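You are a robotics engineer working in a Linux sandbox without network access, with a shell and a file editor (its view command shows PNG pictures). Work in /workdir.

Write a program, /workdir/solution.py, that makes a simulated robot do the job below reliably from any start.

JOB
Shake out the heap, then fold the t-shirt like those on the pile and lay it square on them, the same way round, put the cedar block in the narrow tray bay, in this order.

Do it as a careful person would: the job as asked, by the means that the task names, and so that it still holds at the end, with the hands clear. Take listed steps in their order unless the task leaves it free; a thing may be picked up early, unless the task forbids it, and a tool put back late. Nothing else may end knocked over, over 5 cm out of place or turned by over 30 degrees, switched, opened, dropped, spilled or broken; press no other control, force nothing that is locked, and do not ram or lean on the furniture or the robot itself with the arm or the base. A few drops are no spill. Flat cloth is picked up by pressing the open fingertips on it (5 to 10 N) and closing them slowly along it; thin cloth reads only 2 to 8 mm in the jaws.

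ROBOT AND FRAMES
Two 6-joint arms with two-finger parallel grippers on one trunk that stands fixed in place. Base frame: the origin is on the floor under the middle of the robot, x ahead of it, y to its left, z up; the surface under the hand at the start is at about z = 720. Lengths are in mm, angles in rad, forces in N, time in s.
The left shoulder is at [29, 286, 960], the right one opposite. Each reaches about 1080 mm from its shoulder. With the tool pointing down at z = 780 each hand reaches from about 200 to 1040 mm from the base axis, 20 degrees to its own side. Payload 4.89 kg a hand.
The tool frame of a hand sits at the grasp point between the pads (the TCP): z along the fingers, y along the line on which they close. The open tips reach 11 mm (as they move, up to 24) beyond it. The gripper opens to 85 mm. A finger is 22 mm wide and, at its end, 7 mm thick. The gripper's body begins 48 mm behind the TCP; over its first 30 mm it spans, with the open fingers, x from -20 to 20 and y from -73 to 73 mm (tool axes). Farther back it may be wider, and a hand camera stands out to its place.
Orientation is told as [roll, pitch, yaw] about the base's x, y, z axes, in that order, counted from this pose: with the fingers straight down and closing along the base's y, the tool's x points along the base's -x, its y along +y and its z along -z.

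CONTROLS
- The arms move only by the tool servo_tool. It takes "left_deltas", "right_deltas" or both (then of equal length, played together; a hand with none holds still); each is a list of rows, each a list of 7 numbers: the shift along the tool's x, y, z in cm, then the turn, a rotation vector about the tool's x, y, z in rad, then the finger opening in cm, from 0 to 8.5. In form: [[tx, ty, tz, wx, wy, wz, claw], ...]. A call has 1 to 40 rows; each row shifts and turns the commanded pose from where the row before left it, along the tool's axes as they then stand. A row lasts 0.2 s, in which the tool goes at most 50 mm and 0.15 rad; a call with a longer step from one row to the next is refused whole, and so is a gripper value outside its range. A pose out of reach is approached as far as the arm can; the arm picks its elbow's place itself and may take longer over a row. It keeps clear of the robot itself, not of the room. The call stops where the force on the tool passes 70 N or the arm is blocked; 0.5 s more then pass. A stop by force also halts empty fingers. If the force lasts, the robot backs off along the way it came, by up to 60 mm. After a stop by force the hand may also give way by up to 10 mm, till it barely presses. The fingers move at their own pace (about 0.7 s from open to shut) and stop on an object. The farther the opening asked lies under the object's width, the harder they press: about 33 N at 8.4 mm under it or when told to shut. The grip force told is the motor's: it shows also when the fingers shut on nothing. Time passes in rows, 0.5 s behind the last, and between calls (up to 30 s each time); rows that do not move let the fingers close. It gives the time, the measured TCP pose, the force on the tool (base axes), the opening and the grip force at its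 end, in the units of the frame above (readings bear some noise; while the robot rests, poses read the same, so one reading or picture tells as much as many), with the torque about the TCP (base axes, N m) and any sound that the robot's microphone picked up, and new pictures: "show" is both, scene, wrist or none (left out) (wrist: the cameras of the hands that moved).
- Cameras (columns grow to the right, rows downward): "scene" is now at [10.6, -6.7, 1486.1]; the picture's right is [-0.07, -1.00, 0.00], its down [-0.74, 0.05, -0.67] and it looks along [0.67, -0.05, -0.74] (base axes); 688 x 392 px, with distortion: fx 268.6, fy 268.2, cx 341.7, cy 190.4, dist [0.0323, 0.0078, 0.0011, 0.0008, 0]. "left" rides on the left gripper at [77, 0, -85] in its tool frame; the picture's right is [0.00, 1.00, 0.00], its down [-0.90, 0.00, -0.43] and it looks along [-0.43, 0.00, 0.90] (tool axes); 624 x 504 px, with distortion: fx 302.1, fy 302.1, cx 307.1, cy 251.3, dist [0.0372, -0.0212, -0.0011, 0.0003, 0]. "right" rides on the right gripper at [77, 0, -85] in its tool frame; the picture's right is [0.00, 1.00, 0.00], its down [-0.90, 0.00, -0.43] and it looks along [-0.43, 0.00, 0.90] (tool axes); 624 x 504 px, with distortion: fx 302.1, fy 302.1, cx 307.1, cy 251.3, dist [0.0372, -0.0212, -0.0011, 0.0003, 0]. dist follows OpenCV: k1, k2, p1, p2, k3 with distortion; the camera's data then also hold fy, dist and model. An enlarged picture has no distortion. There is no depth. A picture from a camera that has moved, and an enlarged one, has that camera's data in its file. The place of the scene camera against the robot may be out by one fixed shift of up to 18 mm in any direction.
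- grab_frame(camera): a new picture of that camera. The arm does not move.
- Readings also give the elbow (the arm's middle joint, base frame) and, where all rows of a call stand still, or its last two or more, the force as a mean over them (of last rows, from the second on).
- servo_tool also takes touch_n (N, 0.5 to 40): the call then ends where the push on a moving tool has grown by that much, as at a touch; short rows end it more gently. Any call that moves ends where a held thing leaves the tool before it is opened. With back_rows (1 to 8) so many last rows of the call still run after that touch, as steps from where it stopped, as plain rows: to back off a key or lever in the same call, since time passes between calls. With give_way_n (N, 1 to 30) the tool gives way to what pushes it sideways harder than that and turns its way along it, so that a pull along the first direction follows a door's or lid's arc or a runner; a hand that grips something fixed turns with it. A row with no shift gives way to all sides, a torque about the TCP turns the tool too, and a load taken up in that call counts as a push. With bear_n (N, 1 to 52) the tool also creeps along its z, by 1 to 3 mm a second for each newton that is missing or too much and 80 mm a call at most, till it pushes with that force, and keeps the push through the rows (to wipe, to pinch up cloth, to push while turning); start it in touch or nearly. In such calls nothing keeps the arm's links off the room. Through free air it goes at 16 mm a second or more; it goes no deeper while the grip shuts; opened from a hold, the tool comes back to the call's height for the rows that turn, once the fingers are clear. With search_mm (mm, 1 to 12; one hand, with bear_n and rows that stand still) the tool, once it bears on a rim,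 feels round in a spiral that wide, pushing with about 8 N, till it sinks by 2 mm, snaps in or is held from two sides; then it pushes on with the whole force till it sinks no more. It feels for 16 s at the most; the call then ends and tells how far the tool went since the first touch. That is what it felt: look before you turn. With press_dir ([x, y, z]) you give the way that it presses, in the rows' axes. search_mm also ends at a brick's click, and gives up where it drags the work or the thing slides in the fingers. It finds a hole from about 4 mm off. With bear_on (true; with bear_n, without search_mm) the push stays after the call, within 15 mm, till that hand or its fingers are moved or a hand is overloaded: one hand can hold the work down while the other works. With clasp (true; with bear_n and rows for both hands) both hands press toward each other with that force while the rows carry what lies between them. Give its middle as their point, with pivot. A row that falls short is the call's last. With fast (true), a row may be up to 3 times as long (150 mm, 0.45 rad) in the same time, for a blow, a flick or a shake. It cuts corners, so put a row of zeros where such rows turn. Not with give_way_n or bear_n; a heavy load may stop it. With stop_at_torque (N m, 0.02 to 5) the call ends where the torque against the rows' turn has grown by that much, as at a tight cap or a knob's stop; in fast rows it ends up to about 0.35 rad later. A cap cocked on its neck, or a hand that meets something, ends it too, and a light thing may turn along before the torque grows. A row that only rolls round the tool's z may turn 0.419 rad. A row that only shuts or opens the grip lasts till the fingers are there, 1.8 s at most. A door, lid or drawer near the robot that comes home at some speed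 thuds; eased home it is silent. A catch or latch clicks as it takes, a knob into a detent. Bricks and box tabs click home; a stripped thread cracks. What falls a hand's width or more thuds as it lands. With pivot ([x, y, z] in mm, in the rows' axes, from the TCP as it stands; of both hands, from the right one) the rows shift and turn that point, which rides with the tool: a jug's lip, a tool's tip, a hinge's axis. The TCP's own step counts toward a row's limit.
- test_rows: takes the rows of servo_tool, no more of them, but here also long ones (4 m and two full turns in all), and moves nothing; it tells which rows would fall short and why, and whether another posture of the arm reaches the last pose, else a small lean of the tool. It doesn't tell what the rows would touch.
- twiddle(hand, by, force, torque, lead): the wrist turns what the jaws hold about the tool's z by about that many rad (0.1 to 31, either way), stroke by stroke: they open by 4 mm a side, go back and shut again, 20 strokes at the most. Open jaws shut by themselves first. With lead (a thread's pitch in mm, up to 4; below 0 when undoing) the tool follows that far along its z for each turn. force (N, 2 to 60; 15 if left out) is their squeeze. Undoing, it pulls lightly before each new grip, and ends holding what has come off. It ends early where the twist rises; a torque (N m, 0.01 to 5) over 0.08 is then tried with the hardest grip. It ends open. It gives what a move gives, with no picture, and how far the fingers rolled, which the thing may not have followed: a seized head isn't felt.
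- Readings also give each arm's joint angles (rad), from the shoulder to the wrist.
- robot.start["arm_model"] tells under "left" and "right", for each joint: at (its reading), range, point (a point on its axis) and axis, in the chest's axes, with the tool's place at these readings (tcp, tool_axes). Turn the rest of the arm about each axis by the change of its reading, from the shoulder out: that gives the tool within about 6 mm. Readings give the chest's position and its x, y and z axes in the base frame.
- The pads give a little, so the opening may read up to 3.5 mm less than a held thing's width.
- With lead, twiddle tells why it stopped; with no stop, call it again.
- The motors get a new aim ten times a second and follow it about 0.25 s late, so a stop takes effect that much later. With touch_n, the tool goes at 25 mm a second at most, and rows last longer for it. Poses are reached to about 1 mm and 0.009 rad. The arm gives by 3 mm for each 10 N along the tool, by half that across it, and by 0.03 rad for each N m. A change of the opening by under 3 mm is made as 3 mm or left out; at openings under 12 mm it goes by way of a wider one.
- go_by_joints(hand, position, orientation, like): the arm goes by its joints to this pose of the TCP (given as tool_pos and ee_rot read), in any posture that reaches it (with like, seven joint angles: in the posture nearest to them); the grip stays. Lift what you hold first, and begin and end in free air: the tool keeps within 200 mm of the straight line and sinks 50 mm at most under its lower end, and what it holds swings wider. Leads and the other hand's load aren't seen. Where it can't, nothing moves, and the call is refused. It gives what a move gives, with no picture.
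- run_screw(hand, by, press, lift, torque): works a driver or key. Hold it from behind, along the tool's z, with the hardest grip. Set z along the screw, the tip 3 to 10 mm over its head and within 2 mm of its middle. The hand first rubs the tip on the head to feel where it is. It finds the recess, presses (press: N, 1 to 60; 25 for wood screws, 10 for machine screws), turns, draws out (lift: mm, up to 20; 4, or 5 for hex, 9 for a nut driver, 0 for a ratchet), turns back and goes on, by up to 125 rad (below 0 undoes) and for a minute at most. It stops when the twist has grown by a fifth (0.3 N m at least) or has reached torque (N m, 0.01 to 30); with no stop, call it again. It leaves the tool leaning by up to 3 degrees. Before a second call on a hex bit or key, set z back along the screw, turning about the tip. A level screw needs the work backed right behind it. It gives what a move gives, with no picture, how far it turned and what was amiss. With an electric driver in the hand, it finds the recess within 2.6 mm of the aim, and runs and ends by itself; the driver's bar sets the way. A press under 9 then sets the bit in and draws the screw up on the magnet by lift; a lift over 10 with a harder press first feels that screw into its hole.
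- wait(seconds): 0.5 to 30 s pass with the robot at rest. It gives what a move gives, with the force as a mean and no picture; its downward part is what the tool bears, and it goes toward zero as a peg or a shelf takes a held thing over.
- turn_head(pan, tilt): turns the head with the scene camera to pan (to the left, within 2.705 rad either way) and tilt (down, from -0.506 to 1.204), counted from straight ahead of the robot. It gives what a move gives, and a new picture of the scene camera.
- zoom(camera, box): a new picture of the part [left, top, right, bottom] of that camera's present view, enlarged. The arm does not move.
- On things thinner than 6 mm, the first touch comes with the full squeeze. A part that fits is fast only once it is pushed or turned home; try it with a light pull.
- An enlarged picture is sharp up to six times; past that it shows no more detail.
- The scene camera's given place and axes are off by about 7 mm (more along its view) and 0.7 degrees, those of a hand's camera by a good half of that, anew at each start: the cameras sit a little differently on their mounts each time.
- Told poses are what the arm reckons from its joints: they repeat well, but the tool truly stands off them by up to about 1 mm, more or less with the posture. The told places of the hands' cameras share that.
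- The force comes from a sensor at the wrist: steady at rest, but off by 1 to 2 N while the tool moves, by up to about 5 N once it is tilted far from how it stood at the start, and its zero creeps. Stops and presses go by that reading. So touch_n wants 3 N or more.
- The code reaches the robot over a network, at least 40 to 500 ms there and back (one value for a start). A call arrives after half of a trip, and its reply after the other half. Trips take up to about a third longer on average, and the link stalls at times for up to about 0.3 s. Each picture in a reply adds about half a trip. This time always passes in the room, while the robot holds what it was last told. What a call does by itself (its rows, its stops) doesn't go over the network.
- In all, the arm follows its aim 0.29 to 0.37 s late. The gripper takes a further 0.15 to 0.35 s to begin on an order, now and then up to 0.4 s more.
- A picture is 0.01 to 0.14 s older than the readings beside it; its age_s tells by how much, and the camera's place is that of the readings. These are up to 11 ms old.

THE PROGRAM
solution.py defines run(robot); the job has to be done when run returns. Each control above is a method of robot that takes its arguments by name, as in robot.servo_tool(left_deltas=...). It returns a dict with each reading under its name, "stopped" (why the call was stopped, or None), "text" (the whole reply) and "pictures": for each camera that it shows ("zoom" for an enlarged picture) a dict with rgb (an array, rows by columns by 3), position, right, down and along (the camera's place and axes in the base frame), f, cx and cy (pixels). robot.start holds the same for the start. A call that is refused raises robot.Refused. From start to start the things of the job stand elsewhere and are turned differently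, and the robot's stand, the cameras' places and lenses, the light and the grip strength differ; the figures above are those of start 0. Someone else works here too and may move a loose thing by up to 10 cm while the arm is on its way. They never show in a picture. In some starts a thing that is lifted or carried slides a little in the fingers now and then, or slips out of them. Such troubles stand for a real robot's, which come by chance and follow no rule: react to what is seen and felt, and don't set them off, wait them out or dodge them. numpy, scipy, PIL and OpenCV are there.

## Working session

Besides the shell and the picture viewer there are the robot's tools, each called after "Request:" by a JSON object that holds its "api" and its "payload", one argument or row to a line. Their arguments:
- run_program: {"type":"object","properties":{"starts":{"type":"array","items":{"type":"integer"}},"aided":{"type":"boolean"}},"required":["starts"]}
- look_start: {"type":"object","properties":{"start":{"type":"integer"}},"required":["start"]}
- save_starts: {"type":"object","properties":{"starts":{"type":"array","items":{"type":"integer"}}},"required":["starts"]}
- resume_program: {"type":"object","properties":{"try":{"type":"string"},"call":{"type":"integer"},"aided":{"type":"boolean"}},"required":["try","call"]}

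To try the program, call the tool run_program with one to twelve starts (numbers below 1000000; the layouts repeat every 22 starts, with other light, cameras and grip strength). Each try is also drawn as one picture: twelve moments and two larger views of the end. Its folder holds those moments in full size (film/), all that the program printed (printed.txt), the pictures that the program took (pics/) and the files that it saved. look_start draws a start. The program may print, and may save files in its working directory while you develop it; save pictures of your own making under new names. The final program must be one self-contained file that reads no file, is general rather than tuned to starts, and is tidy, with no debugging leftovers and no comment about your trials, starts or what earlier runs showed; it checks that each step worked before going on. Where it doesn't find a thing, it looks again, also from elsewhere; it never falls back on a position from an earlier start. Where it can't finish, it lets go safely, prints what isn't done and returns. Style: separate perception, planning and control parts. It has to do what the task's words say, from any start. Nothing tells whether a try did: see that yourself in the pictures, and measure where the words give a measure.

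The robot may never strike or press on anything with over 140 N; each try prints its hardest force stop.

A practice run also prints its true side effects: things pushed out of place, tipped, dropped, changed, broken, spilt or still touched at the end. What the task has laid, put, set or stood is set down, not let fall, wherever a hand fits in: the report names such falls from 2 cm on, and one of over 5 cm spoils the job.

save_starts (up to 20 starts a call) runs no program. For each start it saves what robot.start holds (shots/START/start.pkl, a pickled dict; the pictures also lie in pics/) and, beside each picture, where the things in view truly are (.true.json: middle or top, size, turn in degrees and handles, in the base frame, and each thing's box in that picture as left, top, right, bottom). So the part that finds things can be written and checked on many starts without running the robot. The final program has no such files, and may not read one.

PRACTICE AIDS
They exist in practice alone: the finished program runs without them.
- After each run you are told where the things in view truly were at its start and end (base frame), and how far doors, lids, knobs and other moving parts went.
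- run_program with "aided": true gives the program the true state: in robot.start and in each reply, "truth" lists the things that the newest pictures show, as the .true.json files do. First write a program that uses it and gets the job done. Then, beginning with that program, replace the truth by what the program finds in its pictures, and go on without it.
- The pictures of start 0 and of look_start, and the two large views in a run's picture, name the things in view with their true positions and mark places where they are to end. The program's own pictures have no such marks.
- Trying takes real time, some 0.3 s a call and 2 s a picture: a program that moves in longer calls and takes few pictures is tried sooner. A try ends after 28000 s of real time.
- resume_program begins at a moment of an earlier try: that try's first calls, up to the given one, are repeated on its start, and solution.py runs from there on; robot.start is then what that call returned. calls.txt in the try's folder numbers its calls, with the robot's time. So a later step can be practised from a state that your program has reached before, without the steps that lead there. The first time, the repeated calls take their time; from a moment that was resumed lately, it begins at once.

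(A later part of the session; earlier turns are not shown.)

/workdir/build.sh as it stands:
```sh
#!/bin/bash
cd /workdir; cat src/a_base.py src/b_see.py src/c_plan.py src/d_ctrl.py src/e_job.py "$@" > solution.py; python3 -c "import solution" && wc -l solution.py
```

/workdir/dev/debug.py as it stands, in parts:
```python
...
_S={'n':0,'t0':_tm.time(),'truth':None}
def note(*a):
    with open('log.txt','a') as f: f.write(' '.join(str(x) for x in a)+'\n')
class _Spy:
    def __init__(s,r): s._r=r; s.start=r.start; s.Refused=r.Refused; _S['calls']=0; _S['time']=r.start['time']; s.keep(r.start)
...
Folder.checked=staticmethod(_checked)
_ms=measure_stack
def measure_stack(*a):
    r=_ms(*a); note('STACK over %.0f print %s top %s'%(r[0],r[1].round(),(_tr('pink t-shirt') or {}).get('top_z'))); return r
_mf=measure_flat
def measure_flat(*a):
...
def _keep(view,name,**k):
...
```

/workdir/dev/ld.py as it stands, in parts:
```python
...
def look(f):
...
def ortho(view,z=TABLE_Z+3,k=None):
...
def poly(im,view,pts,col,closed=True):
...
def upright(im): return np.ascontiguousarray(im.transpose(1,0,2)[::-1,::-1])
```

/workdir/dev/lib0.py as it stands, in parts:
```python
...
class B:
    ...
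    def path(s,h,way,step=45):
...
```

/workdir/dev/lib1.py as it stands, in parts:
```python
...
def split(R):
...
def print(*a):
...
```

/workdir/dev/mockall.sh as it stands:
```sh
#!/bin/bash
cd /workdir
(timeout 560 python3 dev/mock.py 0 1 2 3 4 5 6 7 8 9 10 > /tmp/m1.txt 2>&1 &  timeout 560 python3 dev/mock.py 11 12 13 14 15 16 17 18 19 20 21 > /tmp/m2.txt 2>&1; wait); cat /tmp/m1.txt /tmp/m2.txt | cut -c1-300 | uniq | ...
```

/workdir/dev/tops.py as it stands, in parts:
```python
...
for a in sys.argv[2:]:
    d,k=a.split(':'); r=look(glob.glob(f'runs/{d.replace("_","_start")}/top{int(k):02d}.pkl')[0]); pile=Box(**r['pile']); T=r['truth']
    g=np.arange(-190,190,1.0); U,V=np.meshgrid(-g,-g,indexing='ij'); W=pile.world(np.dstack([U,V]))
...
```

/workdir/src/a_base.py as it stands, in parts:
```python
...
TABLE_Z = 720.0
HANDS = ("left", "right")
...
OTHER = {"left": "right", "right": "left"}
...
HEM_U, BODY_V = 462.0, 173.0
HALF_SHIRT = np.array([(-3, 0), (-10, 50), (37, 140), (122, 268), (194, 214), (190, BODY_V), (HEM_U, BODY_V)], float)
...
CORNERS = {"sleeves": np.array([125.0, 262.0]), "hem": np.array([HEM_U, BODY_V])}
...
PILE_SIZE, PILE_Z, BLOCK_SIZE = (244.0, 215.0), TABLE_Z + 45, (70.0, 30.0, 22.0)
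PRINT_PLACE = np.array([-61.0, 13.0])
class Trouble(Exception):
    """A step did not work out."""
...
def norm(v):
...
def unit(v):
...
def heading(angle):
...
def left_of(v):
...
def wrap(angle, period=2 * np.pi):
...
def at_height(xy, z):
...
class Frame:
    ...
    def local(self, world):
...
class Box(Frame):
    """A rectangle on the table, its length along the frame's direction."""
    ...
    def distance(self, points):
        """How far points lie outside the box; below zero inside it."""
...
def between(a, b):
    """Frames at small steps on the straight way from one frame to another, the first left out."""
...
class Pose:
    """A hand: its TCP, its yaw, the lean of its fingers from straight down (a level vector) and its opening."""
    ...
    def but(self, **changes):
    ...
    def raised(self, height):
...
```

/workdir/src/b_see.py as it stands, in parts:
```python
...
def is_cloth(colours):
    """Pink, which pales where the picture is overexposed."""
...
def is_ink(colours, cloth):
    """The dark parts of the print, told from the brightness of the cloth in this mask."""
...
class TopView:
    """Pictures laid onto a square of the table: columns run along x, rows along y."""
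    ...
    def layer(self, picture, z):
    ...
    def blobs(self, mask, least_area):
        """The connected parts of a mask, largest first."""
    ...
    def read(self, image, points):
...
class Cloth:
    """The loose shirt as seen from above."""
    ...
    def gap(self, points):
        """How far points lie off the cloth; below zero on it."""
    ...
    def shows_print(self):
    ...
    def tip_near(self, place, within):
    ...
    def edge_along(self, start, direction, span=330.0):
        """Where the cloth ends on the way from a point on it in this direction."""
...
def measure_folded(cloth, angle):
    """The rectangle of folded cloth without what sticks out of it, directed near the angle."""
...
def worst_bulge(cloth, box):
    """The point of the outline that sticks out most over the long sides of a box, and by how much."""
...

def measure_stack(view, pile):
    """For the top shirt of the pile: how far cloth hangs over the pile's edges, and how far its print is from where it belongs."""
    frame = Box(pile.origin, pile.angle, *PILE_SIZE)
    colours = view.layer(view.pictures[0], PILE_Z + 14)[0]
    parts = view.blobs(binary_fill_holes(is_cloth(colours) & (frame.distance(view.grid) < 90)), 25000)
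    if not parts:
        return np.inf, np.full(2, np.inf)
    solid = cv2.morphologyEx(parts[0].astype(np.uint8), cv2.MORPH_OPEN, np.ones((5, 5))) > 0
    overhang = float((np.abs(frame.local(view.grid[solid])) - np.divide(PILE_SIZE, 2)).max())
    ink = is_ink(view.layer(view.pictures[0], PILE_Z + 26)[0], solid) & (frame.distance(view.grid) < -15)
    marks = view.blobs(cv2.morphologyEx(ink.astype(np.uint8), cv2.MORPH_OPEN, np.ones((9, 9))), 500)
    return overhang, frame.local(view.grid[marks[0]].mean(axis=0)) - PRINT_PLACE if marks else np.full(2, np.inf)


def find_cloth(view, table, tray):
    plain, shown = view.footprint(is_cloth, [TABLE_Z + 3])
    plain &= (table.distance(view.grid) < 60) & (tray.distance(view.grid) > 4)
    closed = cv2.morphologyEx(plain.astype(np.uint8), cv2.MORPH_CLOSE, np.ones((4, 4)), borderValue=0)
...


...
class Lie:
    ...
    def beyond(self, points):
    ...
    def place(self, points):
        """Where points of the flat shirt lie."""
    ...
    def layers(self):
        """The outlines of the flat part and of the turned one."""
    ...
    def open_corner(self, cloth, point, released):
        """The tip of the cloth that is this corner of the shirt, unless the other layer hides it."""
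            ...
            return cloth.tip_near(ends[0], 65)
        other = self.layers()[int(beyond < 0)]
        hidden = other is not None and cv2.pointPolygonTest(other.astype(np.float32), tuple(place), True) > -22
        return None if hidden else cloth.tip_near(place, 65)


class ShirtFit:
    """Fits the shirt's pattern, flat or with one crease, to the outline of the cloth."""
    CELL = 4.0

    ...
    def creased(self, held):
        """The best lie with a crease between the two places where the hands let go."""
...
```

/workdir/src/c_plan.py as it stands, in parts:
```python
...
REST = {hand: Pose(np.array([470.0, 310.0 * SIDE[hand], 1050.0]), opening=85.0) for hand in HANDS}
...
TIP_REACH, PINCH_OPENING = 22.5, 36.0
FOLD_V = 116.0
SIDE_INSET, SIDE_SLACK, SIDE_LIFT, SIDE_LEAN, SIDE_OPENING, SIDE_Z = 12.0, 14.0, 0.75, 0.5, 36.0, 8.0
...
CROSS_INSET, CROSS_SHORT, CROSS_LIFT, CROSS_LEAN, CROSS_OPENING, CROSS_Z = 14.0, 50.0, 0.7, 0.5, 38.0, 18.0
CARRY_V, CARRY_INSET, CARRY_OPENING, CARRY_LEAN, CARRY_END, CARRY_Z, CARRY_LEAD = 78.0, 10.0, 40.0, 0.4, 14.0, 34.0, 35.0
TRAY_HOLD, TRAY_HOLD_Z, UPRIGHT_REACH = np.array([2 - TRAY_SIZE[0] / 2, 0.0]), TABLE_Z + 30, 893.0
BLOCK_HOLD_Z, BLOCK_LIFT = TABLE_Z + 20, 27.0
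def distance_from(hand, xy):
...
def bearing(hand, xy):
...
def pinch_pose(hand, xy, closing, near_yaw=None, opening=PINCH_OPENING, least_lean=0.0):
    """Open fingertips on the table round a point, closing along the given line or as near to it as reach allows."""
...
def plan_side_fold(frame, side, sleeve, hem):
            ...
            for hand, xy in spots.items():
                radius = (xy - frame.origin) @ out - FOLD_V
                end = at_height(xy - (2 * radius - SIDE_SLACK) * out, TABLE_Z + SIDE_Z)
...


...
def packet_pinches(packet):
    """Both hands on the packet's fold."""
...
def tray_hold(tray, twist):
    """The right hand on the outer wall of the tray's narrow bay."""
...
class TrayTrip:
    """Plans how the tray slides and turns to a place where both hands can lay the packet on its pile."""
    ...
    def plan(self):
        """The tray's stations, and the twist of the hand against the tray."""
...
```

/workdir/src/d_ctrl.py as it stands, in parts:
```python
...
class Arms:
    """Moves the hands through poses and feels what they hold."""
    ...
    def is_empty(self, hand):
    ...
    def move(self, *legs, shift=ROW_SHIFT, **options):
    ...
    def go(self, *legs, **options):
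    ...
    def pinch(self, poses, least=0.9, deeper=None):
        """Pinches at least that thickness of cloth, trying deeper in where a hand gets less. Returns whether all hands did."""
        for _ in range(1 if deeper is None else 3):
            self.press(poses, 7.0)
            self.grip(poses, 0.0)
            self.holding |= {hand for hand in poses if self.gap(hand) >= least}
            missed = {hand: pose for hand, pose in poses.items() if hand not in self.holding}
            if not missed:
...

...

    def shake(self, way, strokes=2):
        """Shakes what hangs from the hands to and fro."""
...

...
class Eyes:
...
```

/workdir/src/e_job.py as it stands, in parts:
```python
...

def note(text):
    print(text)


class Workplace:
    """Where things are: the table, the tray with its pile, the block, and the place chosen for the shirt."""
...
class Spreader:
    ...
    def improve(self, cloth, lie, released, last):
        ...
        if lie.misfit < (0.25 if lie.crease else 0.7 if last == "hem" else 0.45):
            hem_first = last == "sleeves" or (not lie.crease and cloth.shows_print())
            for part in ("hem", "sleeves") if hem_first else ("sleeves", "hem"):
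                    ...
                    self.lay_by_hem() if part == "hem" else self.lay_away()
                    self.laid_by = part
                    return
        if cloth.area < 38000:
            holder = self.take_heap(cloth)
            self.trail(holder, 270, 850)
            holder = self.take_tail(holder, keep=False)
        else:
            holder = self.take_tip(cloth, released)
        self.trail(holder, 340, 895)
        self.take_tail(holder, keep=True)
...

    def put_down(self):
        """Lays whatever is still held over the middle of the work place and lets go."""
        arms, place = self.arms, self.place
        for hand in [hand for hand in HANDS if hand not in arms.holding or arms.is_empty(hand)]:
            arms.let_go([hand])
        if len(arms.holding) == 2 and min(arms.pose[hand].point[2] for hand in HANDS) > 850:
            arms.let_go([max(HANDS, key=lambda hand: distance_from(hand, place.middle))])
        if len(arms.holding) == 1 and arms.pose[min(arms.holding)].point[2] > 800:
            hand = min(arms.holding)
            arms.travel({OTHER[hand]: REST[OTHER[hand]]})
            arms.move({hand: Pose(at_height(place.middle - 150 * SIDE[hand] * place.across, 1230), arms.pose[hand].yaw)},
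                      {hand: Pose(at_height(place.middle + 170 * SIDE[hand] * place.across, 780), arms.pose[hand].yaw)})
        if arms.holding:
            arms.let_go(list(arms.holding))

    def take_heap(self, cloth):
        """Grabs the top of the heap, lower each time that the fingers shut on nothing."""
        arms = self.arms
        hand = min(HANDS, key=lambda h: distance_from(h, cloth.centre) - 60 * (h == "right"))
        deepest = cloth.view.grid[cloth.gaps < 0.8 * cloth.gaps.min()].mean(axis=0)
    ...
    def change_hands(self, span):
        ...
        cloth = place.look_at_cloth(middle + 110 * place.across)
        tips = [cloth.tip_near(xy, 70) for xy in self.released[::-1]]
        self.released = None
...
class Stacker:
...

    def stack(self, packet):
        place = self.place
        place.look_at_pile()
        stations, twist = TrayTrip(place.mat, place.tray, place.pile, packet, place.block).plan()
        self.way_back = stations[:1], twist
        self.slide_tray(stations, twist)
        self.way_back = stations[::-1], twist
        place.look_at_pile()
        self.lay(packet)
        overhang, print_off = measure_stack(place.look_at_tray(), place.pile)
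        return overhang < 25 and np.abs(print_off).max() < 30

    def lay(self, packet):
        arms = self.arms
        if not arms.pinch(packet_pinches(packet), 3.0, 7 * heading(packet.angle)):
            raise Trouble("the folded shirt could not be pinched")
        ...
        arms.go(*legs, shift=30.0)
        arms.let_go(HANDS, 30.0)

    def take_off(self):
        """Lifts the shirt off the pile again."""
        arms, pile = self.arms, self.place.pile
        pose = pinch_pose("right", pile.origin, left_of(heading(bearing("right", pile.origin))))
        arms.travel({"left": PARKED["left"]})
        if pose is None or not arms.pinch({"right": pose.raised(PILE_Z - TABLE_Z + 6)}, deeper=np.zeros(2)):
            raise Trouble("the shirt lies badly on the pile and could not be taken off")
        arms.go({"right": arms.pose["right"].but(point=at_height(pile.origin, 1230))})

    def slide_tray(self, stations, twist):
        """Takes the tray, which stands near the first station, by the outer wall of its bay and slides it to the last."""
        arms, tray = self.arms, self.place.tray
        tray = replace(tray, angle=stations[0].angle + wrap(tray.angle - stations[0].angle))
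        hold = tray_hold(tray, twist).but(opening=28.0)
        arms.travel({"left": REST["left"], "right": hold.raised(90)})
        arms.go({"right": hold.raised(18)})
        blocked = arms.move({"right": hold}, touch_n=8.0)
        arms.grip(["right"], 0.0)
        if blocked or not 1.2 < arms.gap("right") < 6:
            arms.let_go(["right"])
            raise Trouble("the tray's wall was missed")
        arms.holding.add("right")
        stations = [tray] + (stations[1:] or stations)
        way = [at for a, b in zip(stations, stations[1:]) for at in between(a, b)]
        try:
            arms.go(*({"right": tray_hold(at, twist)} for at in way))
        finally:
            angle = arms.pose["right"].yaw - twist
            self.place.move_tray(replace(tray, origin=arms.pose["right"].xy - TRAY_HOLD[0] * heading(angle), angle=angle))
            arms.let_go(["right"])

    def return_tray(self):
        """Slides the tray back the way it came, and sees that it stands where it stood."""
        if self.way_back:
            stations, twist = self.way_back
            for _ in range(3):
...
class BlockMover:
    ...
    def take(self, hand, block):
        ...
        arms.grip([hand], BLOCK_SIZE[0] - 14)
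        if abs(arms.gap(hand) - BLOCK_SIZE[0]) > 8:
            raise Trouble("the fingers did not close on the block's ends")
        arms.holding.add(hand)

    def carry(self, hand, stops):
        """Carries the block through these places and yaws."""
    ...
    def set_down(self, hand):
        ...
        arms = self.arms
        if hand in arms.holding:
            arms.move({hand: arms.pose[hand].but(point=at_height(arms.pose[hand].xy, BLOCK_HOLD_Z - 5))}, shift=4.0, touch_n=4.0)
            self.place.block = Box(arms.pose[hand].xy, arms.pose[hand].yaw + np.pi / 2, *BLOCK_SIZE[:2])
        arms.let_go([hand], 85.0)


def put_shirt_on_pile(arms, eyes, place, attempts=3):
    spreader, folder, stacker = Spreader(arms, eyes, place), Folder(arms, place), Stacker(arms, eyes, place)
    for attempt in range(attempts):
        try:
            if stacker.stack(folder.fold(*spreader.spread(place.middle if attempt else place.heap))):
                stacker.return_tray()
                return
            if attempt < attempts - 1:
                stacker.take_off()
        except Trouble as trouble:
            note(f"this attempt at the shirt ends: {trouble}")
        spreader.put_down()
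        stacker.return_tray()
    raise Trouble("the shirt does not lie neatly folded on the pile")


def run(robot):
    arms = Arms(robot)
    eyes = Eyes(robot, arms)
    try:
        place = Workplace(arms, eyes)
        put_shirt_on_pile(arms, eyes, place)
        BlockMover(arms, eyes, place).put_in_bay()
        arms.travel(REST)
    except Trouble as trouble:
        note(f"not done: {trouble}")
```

```bash
cd /workdir; python3 - <<'EOF'
import re
def edit(f,*pairs):
    s=open(f).read()
    for a,b in pairs:
        assert s.count(a)==1,(f,a,s.count(a))
        s=s.replace(a,b)
    open(f,'w').write(s)
edit('src/b_see.py',("""        other = self.layers()[int(beyond < 0)]
        hidden = other is not None and cv2.pointPolygonTest(other.astype(np.float32), tuple(place), True) > -22
        return None if hidden else cloth.tip_near(place, 65)
""","""        return None if self.is_doubled(point) else cloth.tip_near(place, 65)

    def is_doubled(self, point, margin=22.0):
        \"\"\"Whether the other layer lies over, under or close to this point of the shirt.\"\"\"
        other = self.layers()[int(self.beyond(point) < 0)]
        return other is not None and cv2.pointPolygonTest(other.astype(np.float32), tuple(self.place(point)), True) > -margin

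    def open_hem(self, cloth, side):
        \"\"\"As a tip: the place on the hem nearest to its corner on that side where the hem lies by itself.\"\"\"
        for v in side * np.arange(BODY_V - 30, 45, -10):
            inside, edge = self.place([(HEM_U - 50, v), (HEM_U, v)])
            if not self.is_doubled((HEM_U - 15, v), 32.0) and norm(edge - inside) > 49:
                seen = cloth.edge_along(inside, unit(edge - inside), 110)
                return (seen, unit(inside - edge), 0.5) if norm(seen - edge) < 30 else None
        return None
"""))
edit('src/c_plan.py',("FOLD_V = 116.0","FOLD_V, HEM_FOLD_V = 115.0, 105.0"),
("78.0, 10.0, 40.0, 0.4, 14.0, 34.0, 35.0","78.0, 20.0, 56.0, 0.4, 16.0, 34.0, 35.0"),
("radius = (xy - frame.origin) @ out - FOLD_V","radius = (xy - frame.origin) @ out - (HEM_FOLD_V if hand == near else FOLD_V)"))
edit('src/d_ctrl.py',('''        """Pinches at least that thickness of cloth, trying deeper in where a hand gets less. Returns whether all hands did."""
        for _ in range(1 if deeper is None else 3):
            self.press(poses, 7.0)
            self.grip(poses, 0.0)
            self.holding |= {hand for hand in poses if self.gap(hand) >= least}
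''','''        """Pinches cloth, trying deeper in where a hand gets less than that thickness. Returns whether all hands hold."""
        for enough in [least] if deeper is None else [least, least, 0.65 * least]:
            self.press(poses, 7.0)
            self.grip(poses, 0.0)
            self.holding |= {hand for hand in poses if self.gap(hand) >= enough}
'''))
edit('src/e_job.py',
("""                    self.laid_by = part
                    return
""","""                    self.laid_by = part
                    return
            for side in (1, -1) if lie.crease else ():
                tips = [lie.open_corner(cloth, CORNERS["hem"] * (1, side), released), lie.open_hem(cloth, -side)]
                if all(tips) and self.take_pair(tips, by_hem=True):
                    self.lay_by_hem()
                    self.laid_by = "hem"
                    return
"""),
("cloth.tip_near(xy, 70) for xy in self.released[::-1]","cloth.tip_near(xy, 110) for xy in self.released[::-1]"),
("packet_pinches(packet), 3.0, 7 * heading(packet.angle))","packet_pinches(packet), 5.0, 4 * heading(packet.angle))"),
('arms.let_go(HANDS, 30.0)','arms.let_go(HANDS, 36.0)'))
EOF
cat > dev/t_x.py <<'EOF'
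exec(open('dev/ld.py').read())
import re
ims=[];labs=[]
for f in sorted(glob.glob('runs/01[34]_start*/look*.pkl')):
    D=os.path.dirname(f); k=int(f[-6:-4]); part=open(D+'/log.txt').read().split(f'look{k} ')[1].split('  look')[0]
    if 'take_tip' not in part or 'creased' not in part: continue
    r=look(f); c=find_cloth(r['view'],r['table'],r['tray']); lie=ShirtFit(c).creased(r['released'])
    v=TopView(r['pics'],c.centre,380,760/300); im=ortho(v)
    def dot(q,col,rad=3,t=1): cv2.circle(im,tuple(((np.array(q[:2])-v.corner)/v.cell).astype(int).tolist()),rad,col,t)
    for l in lie.layers():
        if l is not None: poly(im,v,l,(0,255,255))
    for side in(1,-1):
        tips=[lie.open_corner(c,CORNERS['hem']*(1,side),r['released']),lie.open_hem(c,-side)]
        if all(tips) and lie.misfit<.25:
            for t in tips: dot(t[0]+18*t[1],(0,255,0),7,2)
    for i,q in enumerate(r['truth'].get('own_corners',[])): dot(q,(255,0,0) if i<2 else (0,200,255),3,-1)
    ims.append(upright(im)); labs.append(f'{D[5:]}:{k} {lie.misfit:.2f}')
mont(ims,'v/l.png',5,1.0,labs)
EOF
python3 dev/t_x.py
```

```text
(no output)
```

View /workdir/v/l.png

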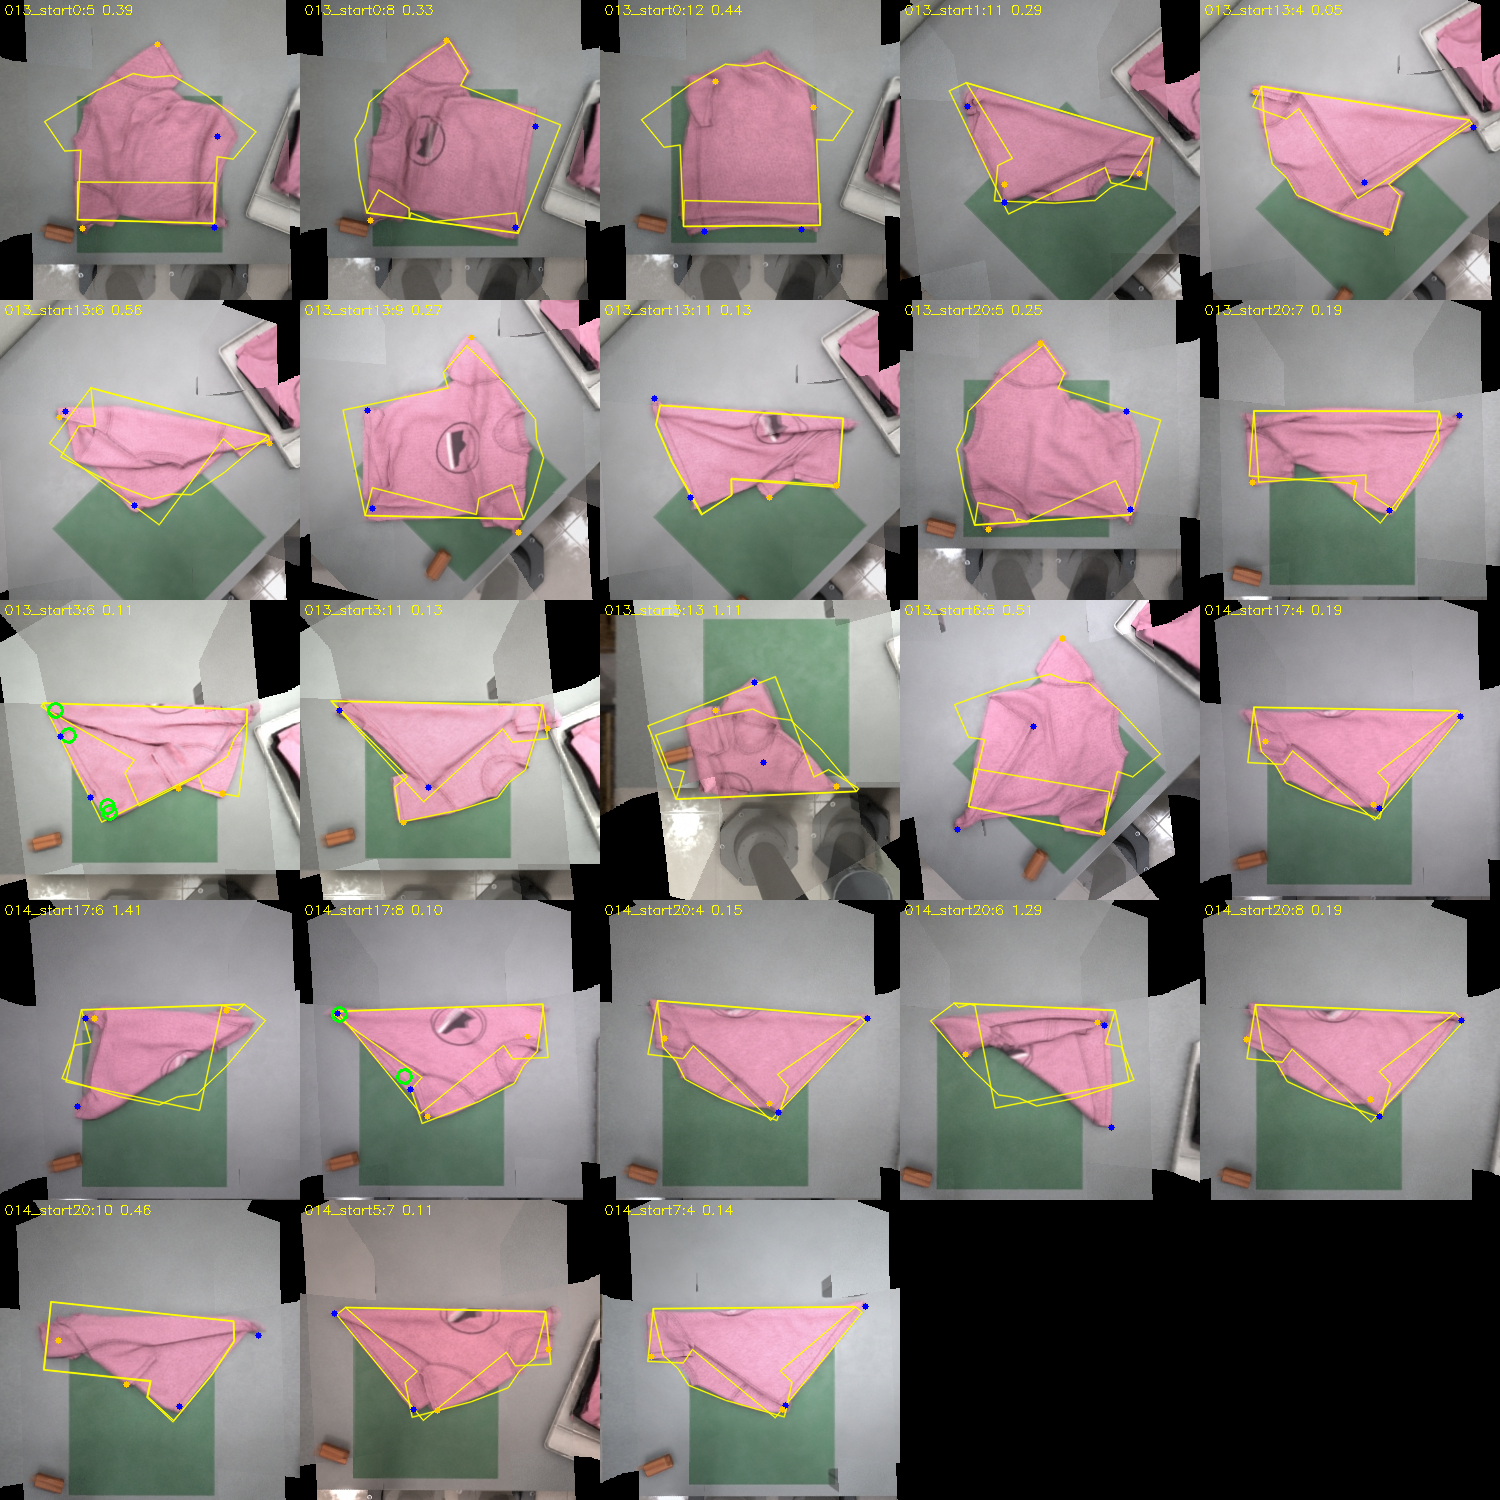

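```bash
cd /workdir; cat > dev/ed.py <<'EOF'
def edit(f,*pairs):
    s=open(f).read()
    for a,b in pairs:
        assert s.count(a)==1,(f,a,s.count(a))
        s=s.replace(a,b)
    open(f,'w').write(s)
def swap(f,start,end,new):
    s=open(f).read(); assert s.count(start)==1,(start,s.count(start)); i=s.index(start); j=s.index(end,i+1) if end else len(s)
    open(f,'w').write(s[:i]+new+s[j:])
EOF
python3 - <<'EOF'
exec(open('dev/ed.py').read())
swap('src/b_see.py','    def open_hem(','\n\nclass ShirtFit','''    def open_shoulder(self, cloth, side):
        """Told like a tip: the outermost place on the shoulder seam of that side where the cloth lies by itself."""
        for v in range(250, 90, -10):
            seam = np.array([np.interp(v, HALF_SHIRT[:4, 1], HALF_SHIRT[:4, 0]), side * v])
            inward = np.array([0.86, -0.51 * side])
            inside, edge = self.place([seam + 50 * inward, seam])
            if not self.is_doubled(seam + 15 * inward, 30.0) and norm(edge - inside) > 49:
                seen = cloth.edge_along(inside, unit(edge - inside), 110)
                return (seen, unit(inside - edge), 0.5) if norm(seen - edge) < 35 else None
        return None
''')
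swap('src/e_job.py','''            hem_first = last == "sleeves"''','        if cloth.area < 38000','''            pairs = [(part, [lie.open_corner(cloth, CORNERS[part] * (1, side), released) for side in (1, -1)])
                     for part in ("sleeves", "hem")]
            shoulders = [tip or lie.open_shoulder(cloth, side) for tip, side in zip(pairs[0][1], (1, -1))]
            if last == "sleeves" or (not lie.crease and cloth.shows_print()):
                pairs.reverse()
            for part, tips in pairs + [("sleeves", shoulders)]:
                if all(tips) and self.take_pair(tips, by_hem=part == "hem"):
                    self.lay_by_hem() if part == "hem" else self.lay_away()
                    self.laid_by = part
                    return
''')
edit('dev/t_x.py',("""    for side in(1,-1):
        tips=[lie.open_corner(c,CORNERS['hem']*(1,side),r['released']),lie.open_hem(c,-side)]
        if all(tips) and lie.misfit<.25:
            for t in tips: dot(t[0]+18*t[1],(0,255,0),7,2)
""","""    tips=[lie.open_corner(c,CORNERS['sleeves']*(1,side),r['released']) or lie.open_shoulder(c,side) for side in(1,-1)]
    if lie.misfit>.25: continue
    for t in tips:
        if t: dot(t[0]+18*t[1],(0,255,0) if t[2]!=.5 else (0,0,255),7,2)
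"""))
EOF
python3 dev/t_x.py
```

```text
(no output)
```

View /workdir/v/l.png

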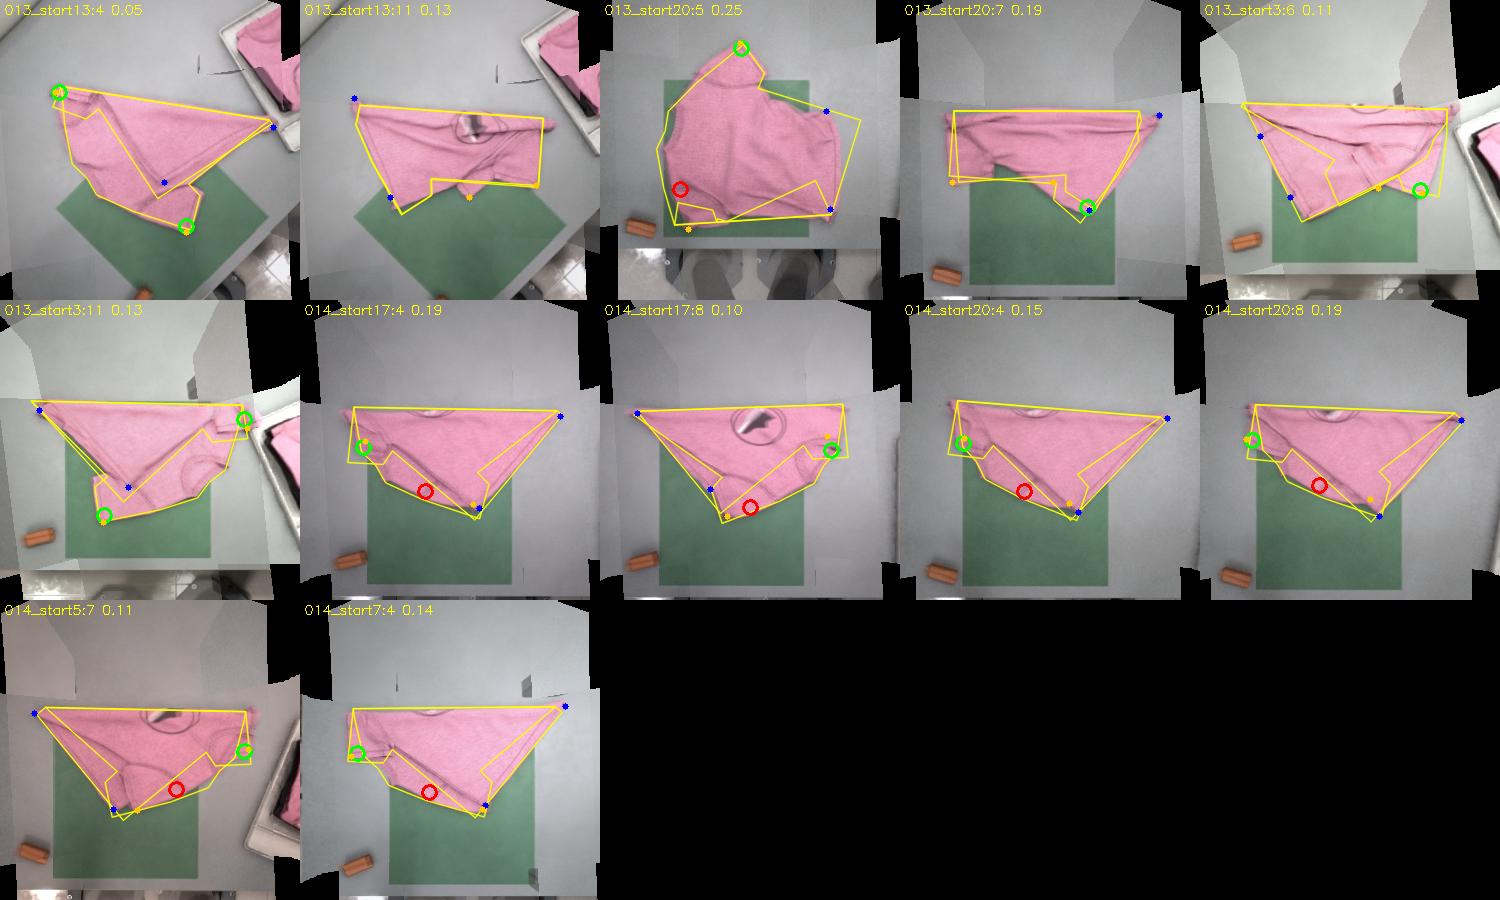

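```bash
cd /workdir; python3 - <<'EOF'
exec(open('dev/ed.py').read())
swap('src/b_see.py','def measure_stack(','\n\ndef find_cloth','''def measure_stack(view, pile):
    """For the top shirt: how far it hangs over the pile's edges, sticks out of its own, and has its print out of place."""
    frame = Box(pile.origin, pile.angle, *PILE_SIZE)
    cloth = is_cloth(view.layer(view.pictures[0], PILE_Z + 12)[0]) & (frame.distance(view.grid) < 90)
    parts = view.blobs(cv2.morphologyEx(binary_fill_holes(cloth).astype(np.uint8), cv2.MORPH_OPEN, np.ones((9, 9))), 25000)
    if not parts:
        return np.inf, np.inf, np.inf
    top = Cloth(view, parts[0], False)
    overhang = float((np.abs(frame.local(top.outline)) - np.divide(PILE_SIZE, 2)).max())
    sticking_out = worst_bulge(top, measure_folded(top, pile.angle))[1]
    ink = is_ink(view.layer(view.pictures[0], PILE_Z + 26)[0], top.mask) & (frame.distance(view.grid) < -15)
    marks = view.blobs(cv2.morphologyEx(ink.astype(np.uint8), cv2.MORPH_OPEN, np.ones((9, 9))), 500)
    print_off = np.abs(frame.local(view.grid[marks[0]].mean(axis=0)) - PRINT_PLACE).max() if marks else np.inf
    return overhang, sticking_out, float(print_off)
''')
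edit('dev/debug.py',("note('STACK over %.0f print %s top %s'%(r[0],r[1].round(),","note('STACK over %.0f out %.0f print %.0f top %s'%(r[0],r[1],r[2],"))
EOF
cat > dev/t_stack.py <<'EOF'
exec(open('dev/ld.py').read())
for f in sorted(glob.glob('runs/01[347]_start*/top0[123].pkl')):
    r=look(f); v=TopView(r['pics'],r['centre'],r['reach'],1.0); print(f[5:],np.round(measure_stack(v,Box(**r['pile']))), end=' | ' if not f.endswith('03.pkl') else '\n')
EOF
python3 dev/t_stack.py; python3 dev/tops.py 3 014_17:1 014_17:2 014_17:3 >/dev/null
```

```text
013_start2/top01.pkl [22. 11. 18.] | 013_start2/top02.pkl [20.  9. 12.] | 013_start4/top01.pkl [ 4.  3. 31.] | 013_start6/top01.pkl [6. 8. 1.] | 013_start6/top02.pkl [5. 9. 3.] | 014_start0/top01.pkl [20. 14.  2.] | 014_start0/top02.pkl [20. 14.  3.] | 014_start0/top03.pkl [21. 14.  5.]
014_start1/top01.pkl [17.  9.  7.] | 014_start1/top02.pkl [17. 10.  7.] | 014_start1/top03.pkl [17.  9.  1.]
014_start11/top01.pkl [15. 15.  6.] | 014_start11/top02.pkl [14. 14.  5.] | 014_start11/top03.pkl [14. 13.  3.]
014_start13/top01.pkl [22. 13. 12.] | 014_start13/top02.pkl [23. 13. 13.] | 014_start13/top03.pkl [23. 12. 23.]
014_start15/top01.pkl [20.  6.  3.] | 014_start15/top02.pkl [20.  5.  2.] | 014_start15/top03.pkl [34.  9.  5.]
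014_start17/top01.pkl [16. 15. 11.] | 014_start17/top02.pkl [17. 16. 11.] | 014_start17/top03.pkl [16. 12.  7.]
014_start19/top01.pkl [21.  9. 20.] | 014_start19/top02.pkl [21.  8. 19.] | 014_start19/top03.pkl [12.  8. 16.]
014_start3/top01.pkl [42. 19. 12.] | 014_start3/top02.pkl [41. 20. 11.] | 014_start3/top03.pkl [43. 23.  7.]
014_start5/top01.pkl [34. 14. 19.] | 014_start5/top02.pkl [36. 15. 20.] | 014_start5/top03.pkl [29. 11. 15.]
014_start7/top01.pkl [36. 14. 13.] | 014_start7/top02.pkl [35. 15. 13.] | 014_start7/top03.pkl [31. 13.  7.]
014_start9/top01.pkl [25. 16. 13.] | 014_start9/top02.pkl [25. 16. 13.] | 014_start9/top03.pkl [25. 16.  7.]
017_start7/top01.pkl [16. 10. 15.] | 
```

View /workdir/v/l.png

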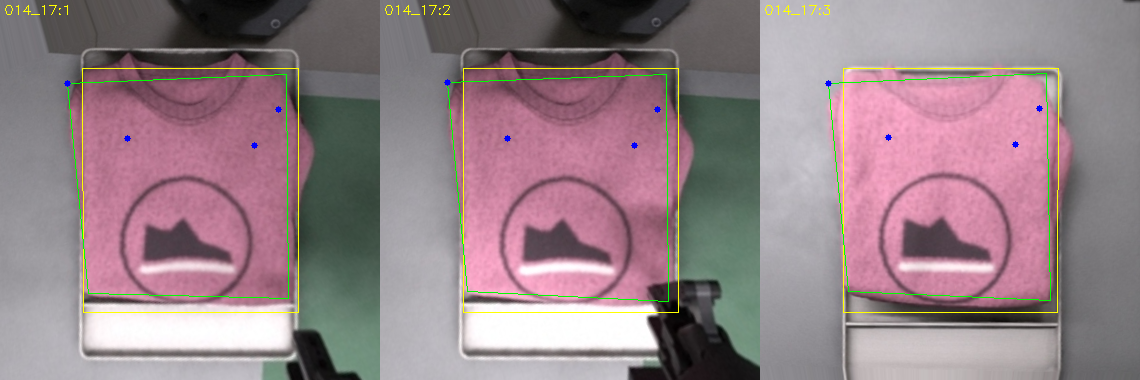

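```bash
cd /workdir; python3 - <<'EOF'
exec(open('dev/ed.py').read())
swap('src/e_job.py','    def put_down(self):','    def take_heap(','''    def put_down(self):
        """Lowers whatever is still held onto the middle of the work place and lets go."""
        arms, place = self.arms, self.place
        for hand in HANDS:
            if arms.pose[hand].opening == 0 and (hand not in arms.holding or arms.is_empty(hand)):
                arms.let_go([hand])
        if len(arms.holding) == 2 and min(arms.pose[hand].point[2] for hand in HANDS) > 850:
            arms.let_go([max(HANDS, key=lambda hand: distance_from(hand, place.middle))])
        if len(arms.holding) == 1:
            hand = min(arms.holding)
            now = arms.pose[hand]
            yaw = now.yaw + wrap(bearing(hand, place.middle) - bearing(hand, now.xy))
            arms.travel({OTHER[hand]: REST[OTHER[hand]]})
            arms.move({hand: now.but(point=at_height(now.xy, max(now.point[2], 1030)))},
                      {hand: Pose(at_height(place.middle, 1270), yaw)}, {hand: Pose(at_height(place.middle, 790), yaw)})
        if arms.holding:
            arms.let_go(list(arms.holding), 50.0)

''')
swap('src/e_job.py','    def stack(self, packet):','    def lay(self','''    def stack(self, packet):
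        """Returns whether the shirt lies neatly."""
        place = self.place
        place.look_at_pile()
        stations, twist = TrayTrip(place.mat, place.tray, place.pile, packet, place.block).plan()
        self.way_back = stations[:1], twist
        self.slide_tray(stations, twist)
        self.way_back = stations[::-1], twist
        place.look_at_pile()
        self.lay(packet)
        self.arms.travel({"left": REST["left"]})
        overhang, sticking_out, print_off = measure_stack(next(place.pile_views()), place.pile)
        return overhang < 22 and sticking_out < 15 and print_off < 24

''')
swap('src/e_job.py','    def take_off(self):','    def return_tray(','''    def take_off(self):
        """Pinches the shirt on the pile to take it off again. Returns whether the fingers hold it."""
        arms, pile = self.arms, self.place.pile
        pose = pinch_pose("right", pile.origin, left_of(heading(bearing("right", pile.origin))))
        return pose is not None and arms.pinch({"right": pose.raised(PILE_Z - TABLE_Z + 6)}, deeper=np.zeros(2))

    def hold_tray(self, angle, twist):
        """Takes the tray, which stands at about this angle, by the outer wall of its bay. Returns the tray."""
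        arms = self.arms
        for _ in range(3):
            tray = replace(self.place.tray, angle=angle + wrap(self.place.tray.angle - angle))
            hold = tray_hold(tray, twist).but(opening=28.0)
            arms.travel({"left": REST["left"], "right": hold.raised(90)})
            if not arms.move({"right": hold.raised(40)}) and not arms.move({"right": hold}, touch_n=8.0):
                arms.grip(["right"], 0.0)
                if 1.2 < arms.gap("right") < 6:
                    arms.holding.add("right")
                    return tray
            arms.let_go(["right"])
            self.place.look_at_tray()
        raise Trouble("the tray's wall was missed")

    def slide_tray(self, stations, twist):
        """Slides the tray, which stands near the first station, through the others."""
        arms, tray = self.arms, self.hold_tray(stations[0].angle, twist)
        stations = [tray] + (stations[1:] or stations)
        way = [at for a, b in zip(stations, stations[1:]) for at in between(a, b)]
        try:
            arms.go(*({"right": tray_hold(at, twist)} for at in way))
        finally:
            angle = arms.pose["right"].yaw - twist
            self.place.move_tray(replace(tray, origin=arms.pose["right"].xy - TRAY_HOLD[0] * heading(angle), angle=angle))
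            arms.let_go(["right"])

''')
edit('src/e_job.py',('''        if abs(arms.gap(hand) - BLOCK_SIZE[0]) > 8:
            raise Trouble("the fingers did not close''','''        if not self.is_held(hand):
            raise Trouble("the fingers did not close'''),
('''        if abs(arms.gap(hand) - BLOCK_SIZE[0]) > 8:
            arms.holding.discard(hand)
''','''        if not self.is_held(hand):
'''),
('''    def carry(self, hand, stops):''','''    def is_held(self, hand):
        return abs(self.arms.gap(hand) - BLOCK_SIZE[0]) < 8

    def carry(self, hand, stops):'''),
('''        if hand in arms.holding:
            arms.move({hand: arms.pose[hand].but(point=at_height(arms.pose[hand].xy, BLOCK_HOLD_Z - 5))}, shift=4.0, touch_n=4.0)
            self.place.block = Box(arms.pose[hand].xy, arms.pose[hand].yaw + np.pi / 2, *BLOCK_SIZE[:2])
''','''        if hand in arms.holding:
            self.place.block = Box(arms.pose[hand].xy, arms.pose[hand].yaw + np.pi / 2, *BLOCK_SIZE[:2])
            if self.is_held(hand):
                arms.move({hand: arms.pose[hand].but(point=at_height(arms.pose[hand].xy, BLOCK_HOLD_Z - 5))}, shift=4.0, touch_n=4.0)
'''))
swap('src/e_job.py','def put_shirt_on_pile(',None,'''def put_shirt_on_pile(arms, eyes, place, attempts=3):
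    """Spreads, folds and stacks the shirt, and begins again where it comes out badly."""
    spreader, folder, stacker = Spreader(arms, eyes, place), Folder(arms, place), Stacker(arms, eyes, place)
    for attempt in range(attempts):
        try:
            neat = stacker.stack(folder.fold(*spreader.spread(place.middle if attempt else place.heap)))
            stays = neat or attempt == attempts - 1 or not stacker.take_off()
        except Trouble as trouble:
            note(f"this attempt at the shirt ends: {trouble}")
            neat = stays = False
        spreader.put_down()
        stacker.return_tray()
        if stays:
            if not neat:
                note("not done: the shirt is on the pile, but does not lie as neatly as asked")
            return
    raise Trouble("the shirt is not on the pile, and the block is not in the bay")


def run(robot):
    arms = Arms(robot)
    eyes = Eyes(robot, arms)
    try:
        place = Workplace(arms, eyes)
        put_shirt_on_pile(arms, eyes, place)
        BlockMover(arms, eyes, place).put_in_bay()
    except (Trouble, robot.Refused) as trouble:
        note(f"not done: {trouble}")
    arms.withdraw()
''')
edit('src/d_ctrl.py',('''    def shake(self''','''    def withdraw(self):
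        """Lowers and lets go of what is still held, and takes both hands out of the way."""
        if self.holding:
            self.move({hand: self.pose[hand].but(point=at_height(self.pose[hand].xy, TABLE_Z + 30)) for hand in self.holding},
                      touch_n=6.0)
            self.let_go(list(self.holding), 85.0)
        try:
            self.travel(REST)
        except Trouble as trouble:
            print(f"the hands stay short of their rest: {trouble}")

    def shake(self'''))
EOF
cat dev/mockall.sh | tail -1 | cut -c1-50; dev/mockall.sh
```

```text
(timeout 560 python3 dev/mock.py 0 1 2 3 4 5 6 7 8
   packet [792.  16.] 0 pile [ 570. -268.] 6 price 0 [(852, 0.2), (628, 0.2)]
0 t=299 cpu=14 last ['find'] 37 {} blk [-143.   -0.] tray [-0. -0.]
   packet [760. 117.] -6 pile [ 679. -139.] -5 price 0 [(879, 0.1), (744, 0.1)]
1 t=316 cpu=13 last ['find'] 37 {'lay_away:r tray': 6.34, 'slide_tray:overhang': 128.95} blk [-143.   -1.] tray [-0. -0.]
   packet [791.  23.] 0 pile [ 650. -313.] 27 price 71 [(893, 0.1), (723, 0.1)]
2 t=323 cpu=13 last ['find'] 40 {'slide_tray:overhang': 99.85} blk [-143.    0.] tray [-0. -0.]
   packet [727. 150.] 0 pile [ 656. -175.] 20 price 0 [(824, 0.4), (750, 0.4)]
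3 t=331 cpu=14 last ['find'] 42 {'fold_side:r table': 0.54, 'slide_tray:overhang': 75.63} blk [-141.    0.] tray [-0.  1.]
   packet [762.  86.] 0 pile [ 648. -174.] -2 price 0 [(867, 0.1), (710, 0.1)]
4 t=300 cpu=13 last ['find'] 37 {'slide_tray:overhang': 97.73} blk [-143.   -0.] tray [ 1. -1.]
   packet [775.  57.] 0 pile [ 523. -195.] -2 price 0 [(787, 0.4), (582, 0.4)]
5 t=304 cpu=13 last ['find'] 37 {} blk [-143.   -0.] tray [-1.  0.]
   packet [751. 135.] -6 pile [ 687. -138.] -2 price 0 [(878, 0.1), (757, 0.1)]
6 t=303 cpu=11 last ['find'] 37 {'slide_tray:overhang': 108.12} blk [-143.   -0.] tray [ 1. -1.]
   packet [784.  40.] 0 pile [ 581. -279.] 18 price 0 [(841, 0.4), (652, 0.4)]
7 t=310 cpu=14 last ['find'] 37 {'slide_tray:overhang': 47.85} blk [-144.    0.] tray [-1. -0.]
   packet [772.  77.] 0 pile [ 599. -198.] 4 price 0 [(832, 0.3), (666, 0.3)]
8 t=318 cpu=15 last ['find'] 40 {'slide_tray:overhang': 59.68} blk [-142.   -0.] tray [-0.  0.]
   packet [759.  74.] 6 pile [ 592. -232.] 14 price 0 [(826, 0.4), (668, 0.4)]
9 t=320 cpu=15 last ['find'] 40 {'slide_tray:overhang': 63.22} blk [-143.    0.] tray [-0. -0.]
   packet [772.  62.] 0 pile [ 618. -252.] 15 price 0 [(854, 0.3), (691, 0.3)]
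10 t=323 cpu=14 last ['find'] 40 {'slide_tray:overhang': 60.22} blk [-142.    0.] tray [-0. -0.]
   packet [767.  86.] 0 pile [ 636. -179.] -2 price 0 [(861, 0.2), (698, 0.2)]
11 t=298 cpu=14 last ['find'] 37 {'slide_tray:overhang': 109.08} blk [-145.   -2.] tray [ 1. -2.]
   packet [742. 125.] 0 pile [ 532. -166.] 6 price 0 [(755, 0.4), (612, 0.4)]
12 t=319 cpu=15 last ['find'] 40 {} blk [-143.   -0.] tray [-0. -1.]
   packet [777.  64.] 0 pile [ 665. -207.] 3 price 0 [(888, 0.0), (727, 0.0)]
13 t=303 cpu=13 last ['find'] 37 {'slide_tray:overhang': 105.57} blk [-144.    0.] tray [ 0. -1.]
   packet [784.  34.] 0 pile [ 612. -307.] 29 price 150 [(857, 0.4), (688, 0.4)]
14 t=316 cpu=13 last ['find'] 40 {'slide_tray:overhang': 83.59} blk [-143.   -0.] tray [-0. -0.]
   packet [785.  39.] 0 pile [ 684. -237.] 4 price 0 [(920, -0.05), (743, 0.0)]
15 t=302 cpu=13 last ['find'] 37 {'slide_tray:overhang': 115.12} blk [-142.   39.] tray [-0.  1.]
   packet [767.  78.] 0 pile [ 604. -253.] 24 price 0 [(826, 0.4), (686, 0.4)]
16 t=317 cpu=15 last ['find'] 40 {'slide_tray:overhang': 64.42} blk [-143.    0.] tray [-0. -0.]
   packet [779.  42.] 0 pile [ 542. -254.] 11 price 0 [(811, 0.4), (609, 0.4)]
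17 t=304 cpu=13 last ['find'] 37 {'slide_tray:overhang': 53.36} blk [-143.    0.] tray [-0. -0.]
   packet [742. 126.] 0 pile [ 682. -233.] 34 price 0 [(850, 0.4), (774, 0.4)]
18 t=332 cpu=15 last ['find'] 42 {'slide_tray:overhang': 72.19} blk [-142.    0.] tray [-0. -0.]
   packet [771.  66.] 0 pile [ 664. -290.] 40 price 150 [(861, 0.4), (749, 0.4)]
19 t=317 cpu=13 last ['find'] 40 {'slide_tray:overhang': 74.31, 'lay:r wall': 2.38} blk [-143.    0.] tray [0. 0.]
   packet [791.  18.] 0 pile [ 556. -249.] 2 price 0 [(837, 0.3), (612, 0.3)]
20 t=305 cpu=13 last ['find'] 37 {'slide_tray:overhang': 48.57} blk [-144.   -1.] tray [-0. -0.]
spreading goes on after: the arms are in each other's way
this attempt at the shirt ends: the shirt could not be spread flat
spreading goes on after: the arms are in each other's way
this attempt at the shirt ends: the shirt could not be spread flat
spreading goes on after: the arms are in each other's way
this attempt at the shirt ends: the shirt could not be spread flat
not done: the shirt is not on the pile, and the block is not in the bay
21 t=1554 cpu=39 last ['return_tr'] 235 {'trail:l reach': 888.08} blk [-250.  782.] tray [0. 0.]
```

```bash
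cd /workdir; python3 - <<'EOF'
exec(open('dev/ed.py').read())
edit('src/e_job.py',('''def note(text):
    print(text)


''',''))
s=open('src/e_job.py').read().replace('note(','print('); open('src/e_job.py','w').write(s)
edit('dev/debug.py',("class _Spy:","_print=print\ndef print(*a): note(*a); _print(*a)\nclass _Spy:"),
("_ms=measure_stack\ndef measure_stack(*a):\n    r=_ms(*a);","_ms=measure_stack\ndef measure_stack(*a):\n    _S['m']=_S.get('m',0)+1; _keep(a[0],'stack%02d.pkl'%_S['m'],pile=a[1].__dict__,tray=a[1].__dict__,table=a[1].__dict__)\n    r=_ms(*a);"))
edit('dev/tops.py',("""/top{int(k):02d}.pkl')[0])""","""/'+(f'stack{int(k[1:]):02d}.pkl' if k[0]=='s' else f'top{int(k):02d}.pkl'))[0])"""))
EOF
cat > dev/var1.py <<'EOF'

def _variant(robot):
    Spreader.ROUNDS=10
    put_shirt_on_pile.__defaults__=(2,)
EOF
./build.sh dev/debug.py dev/var1.py; grep -n "note(" src/*.py
```

```text
1921 solution.py
```

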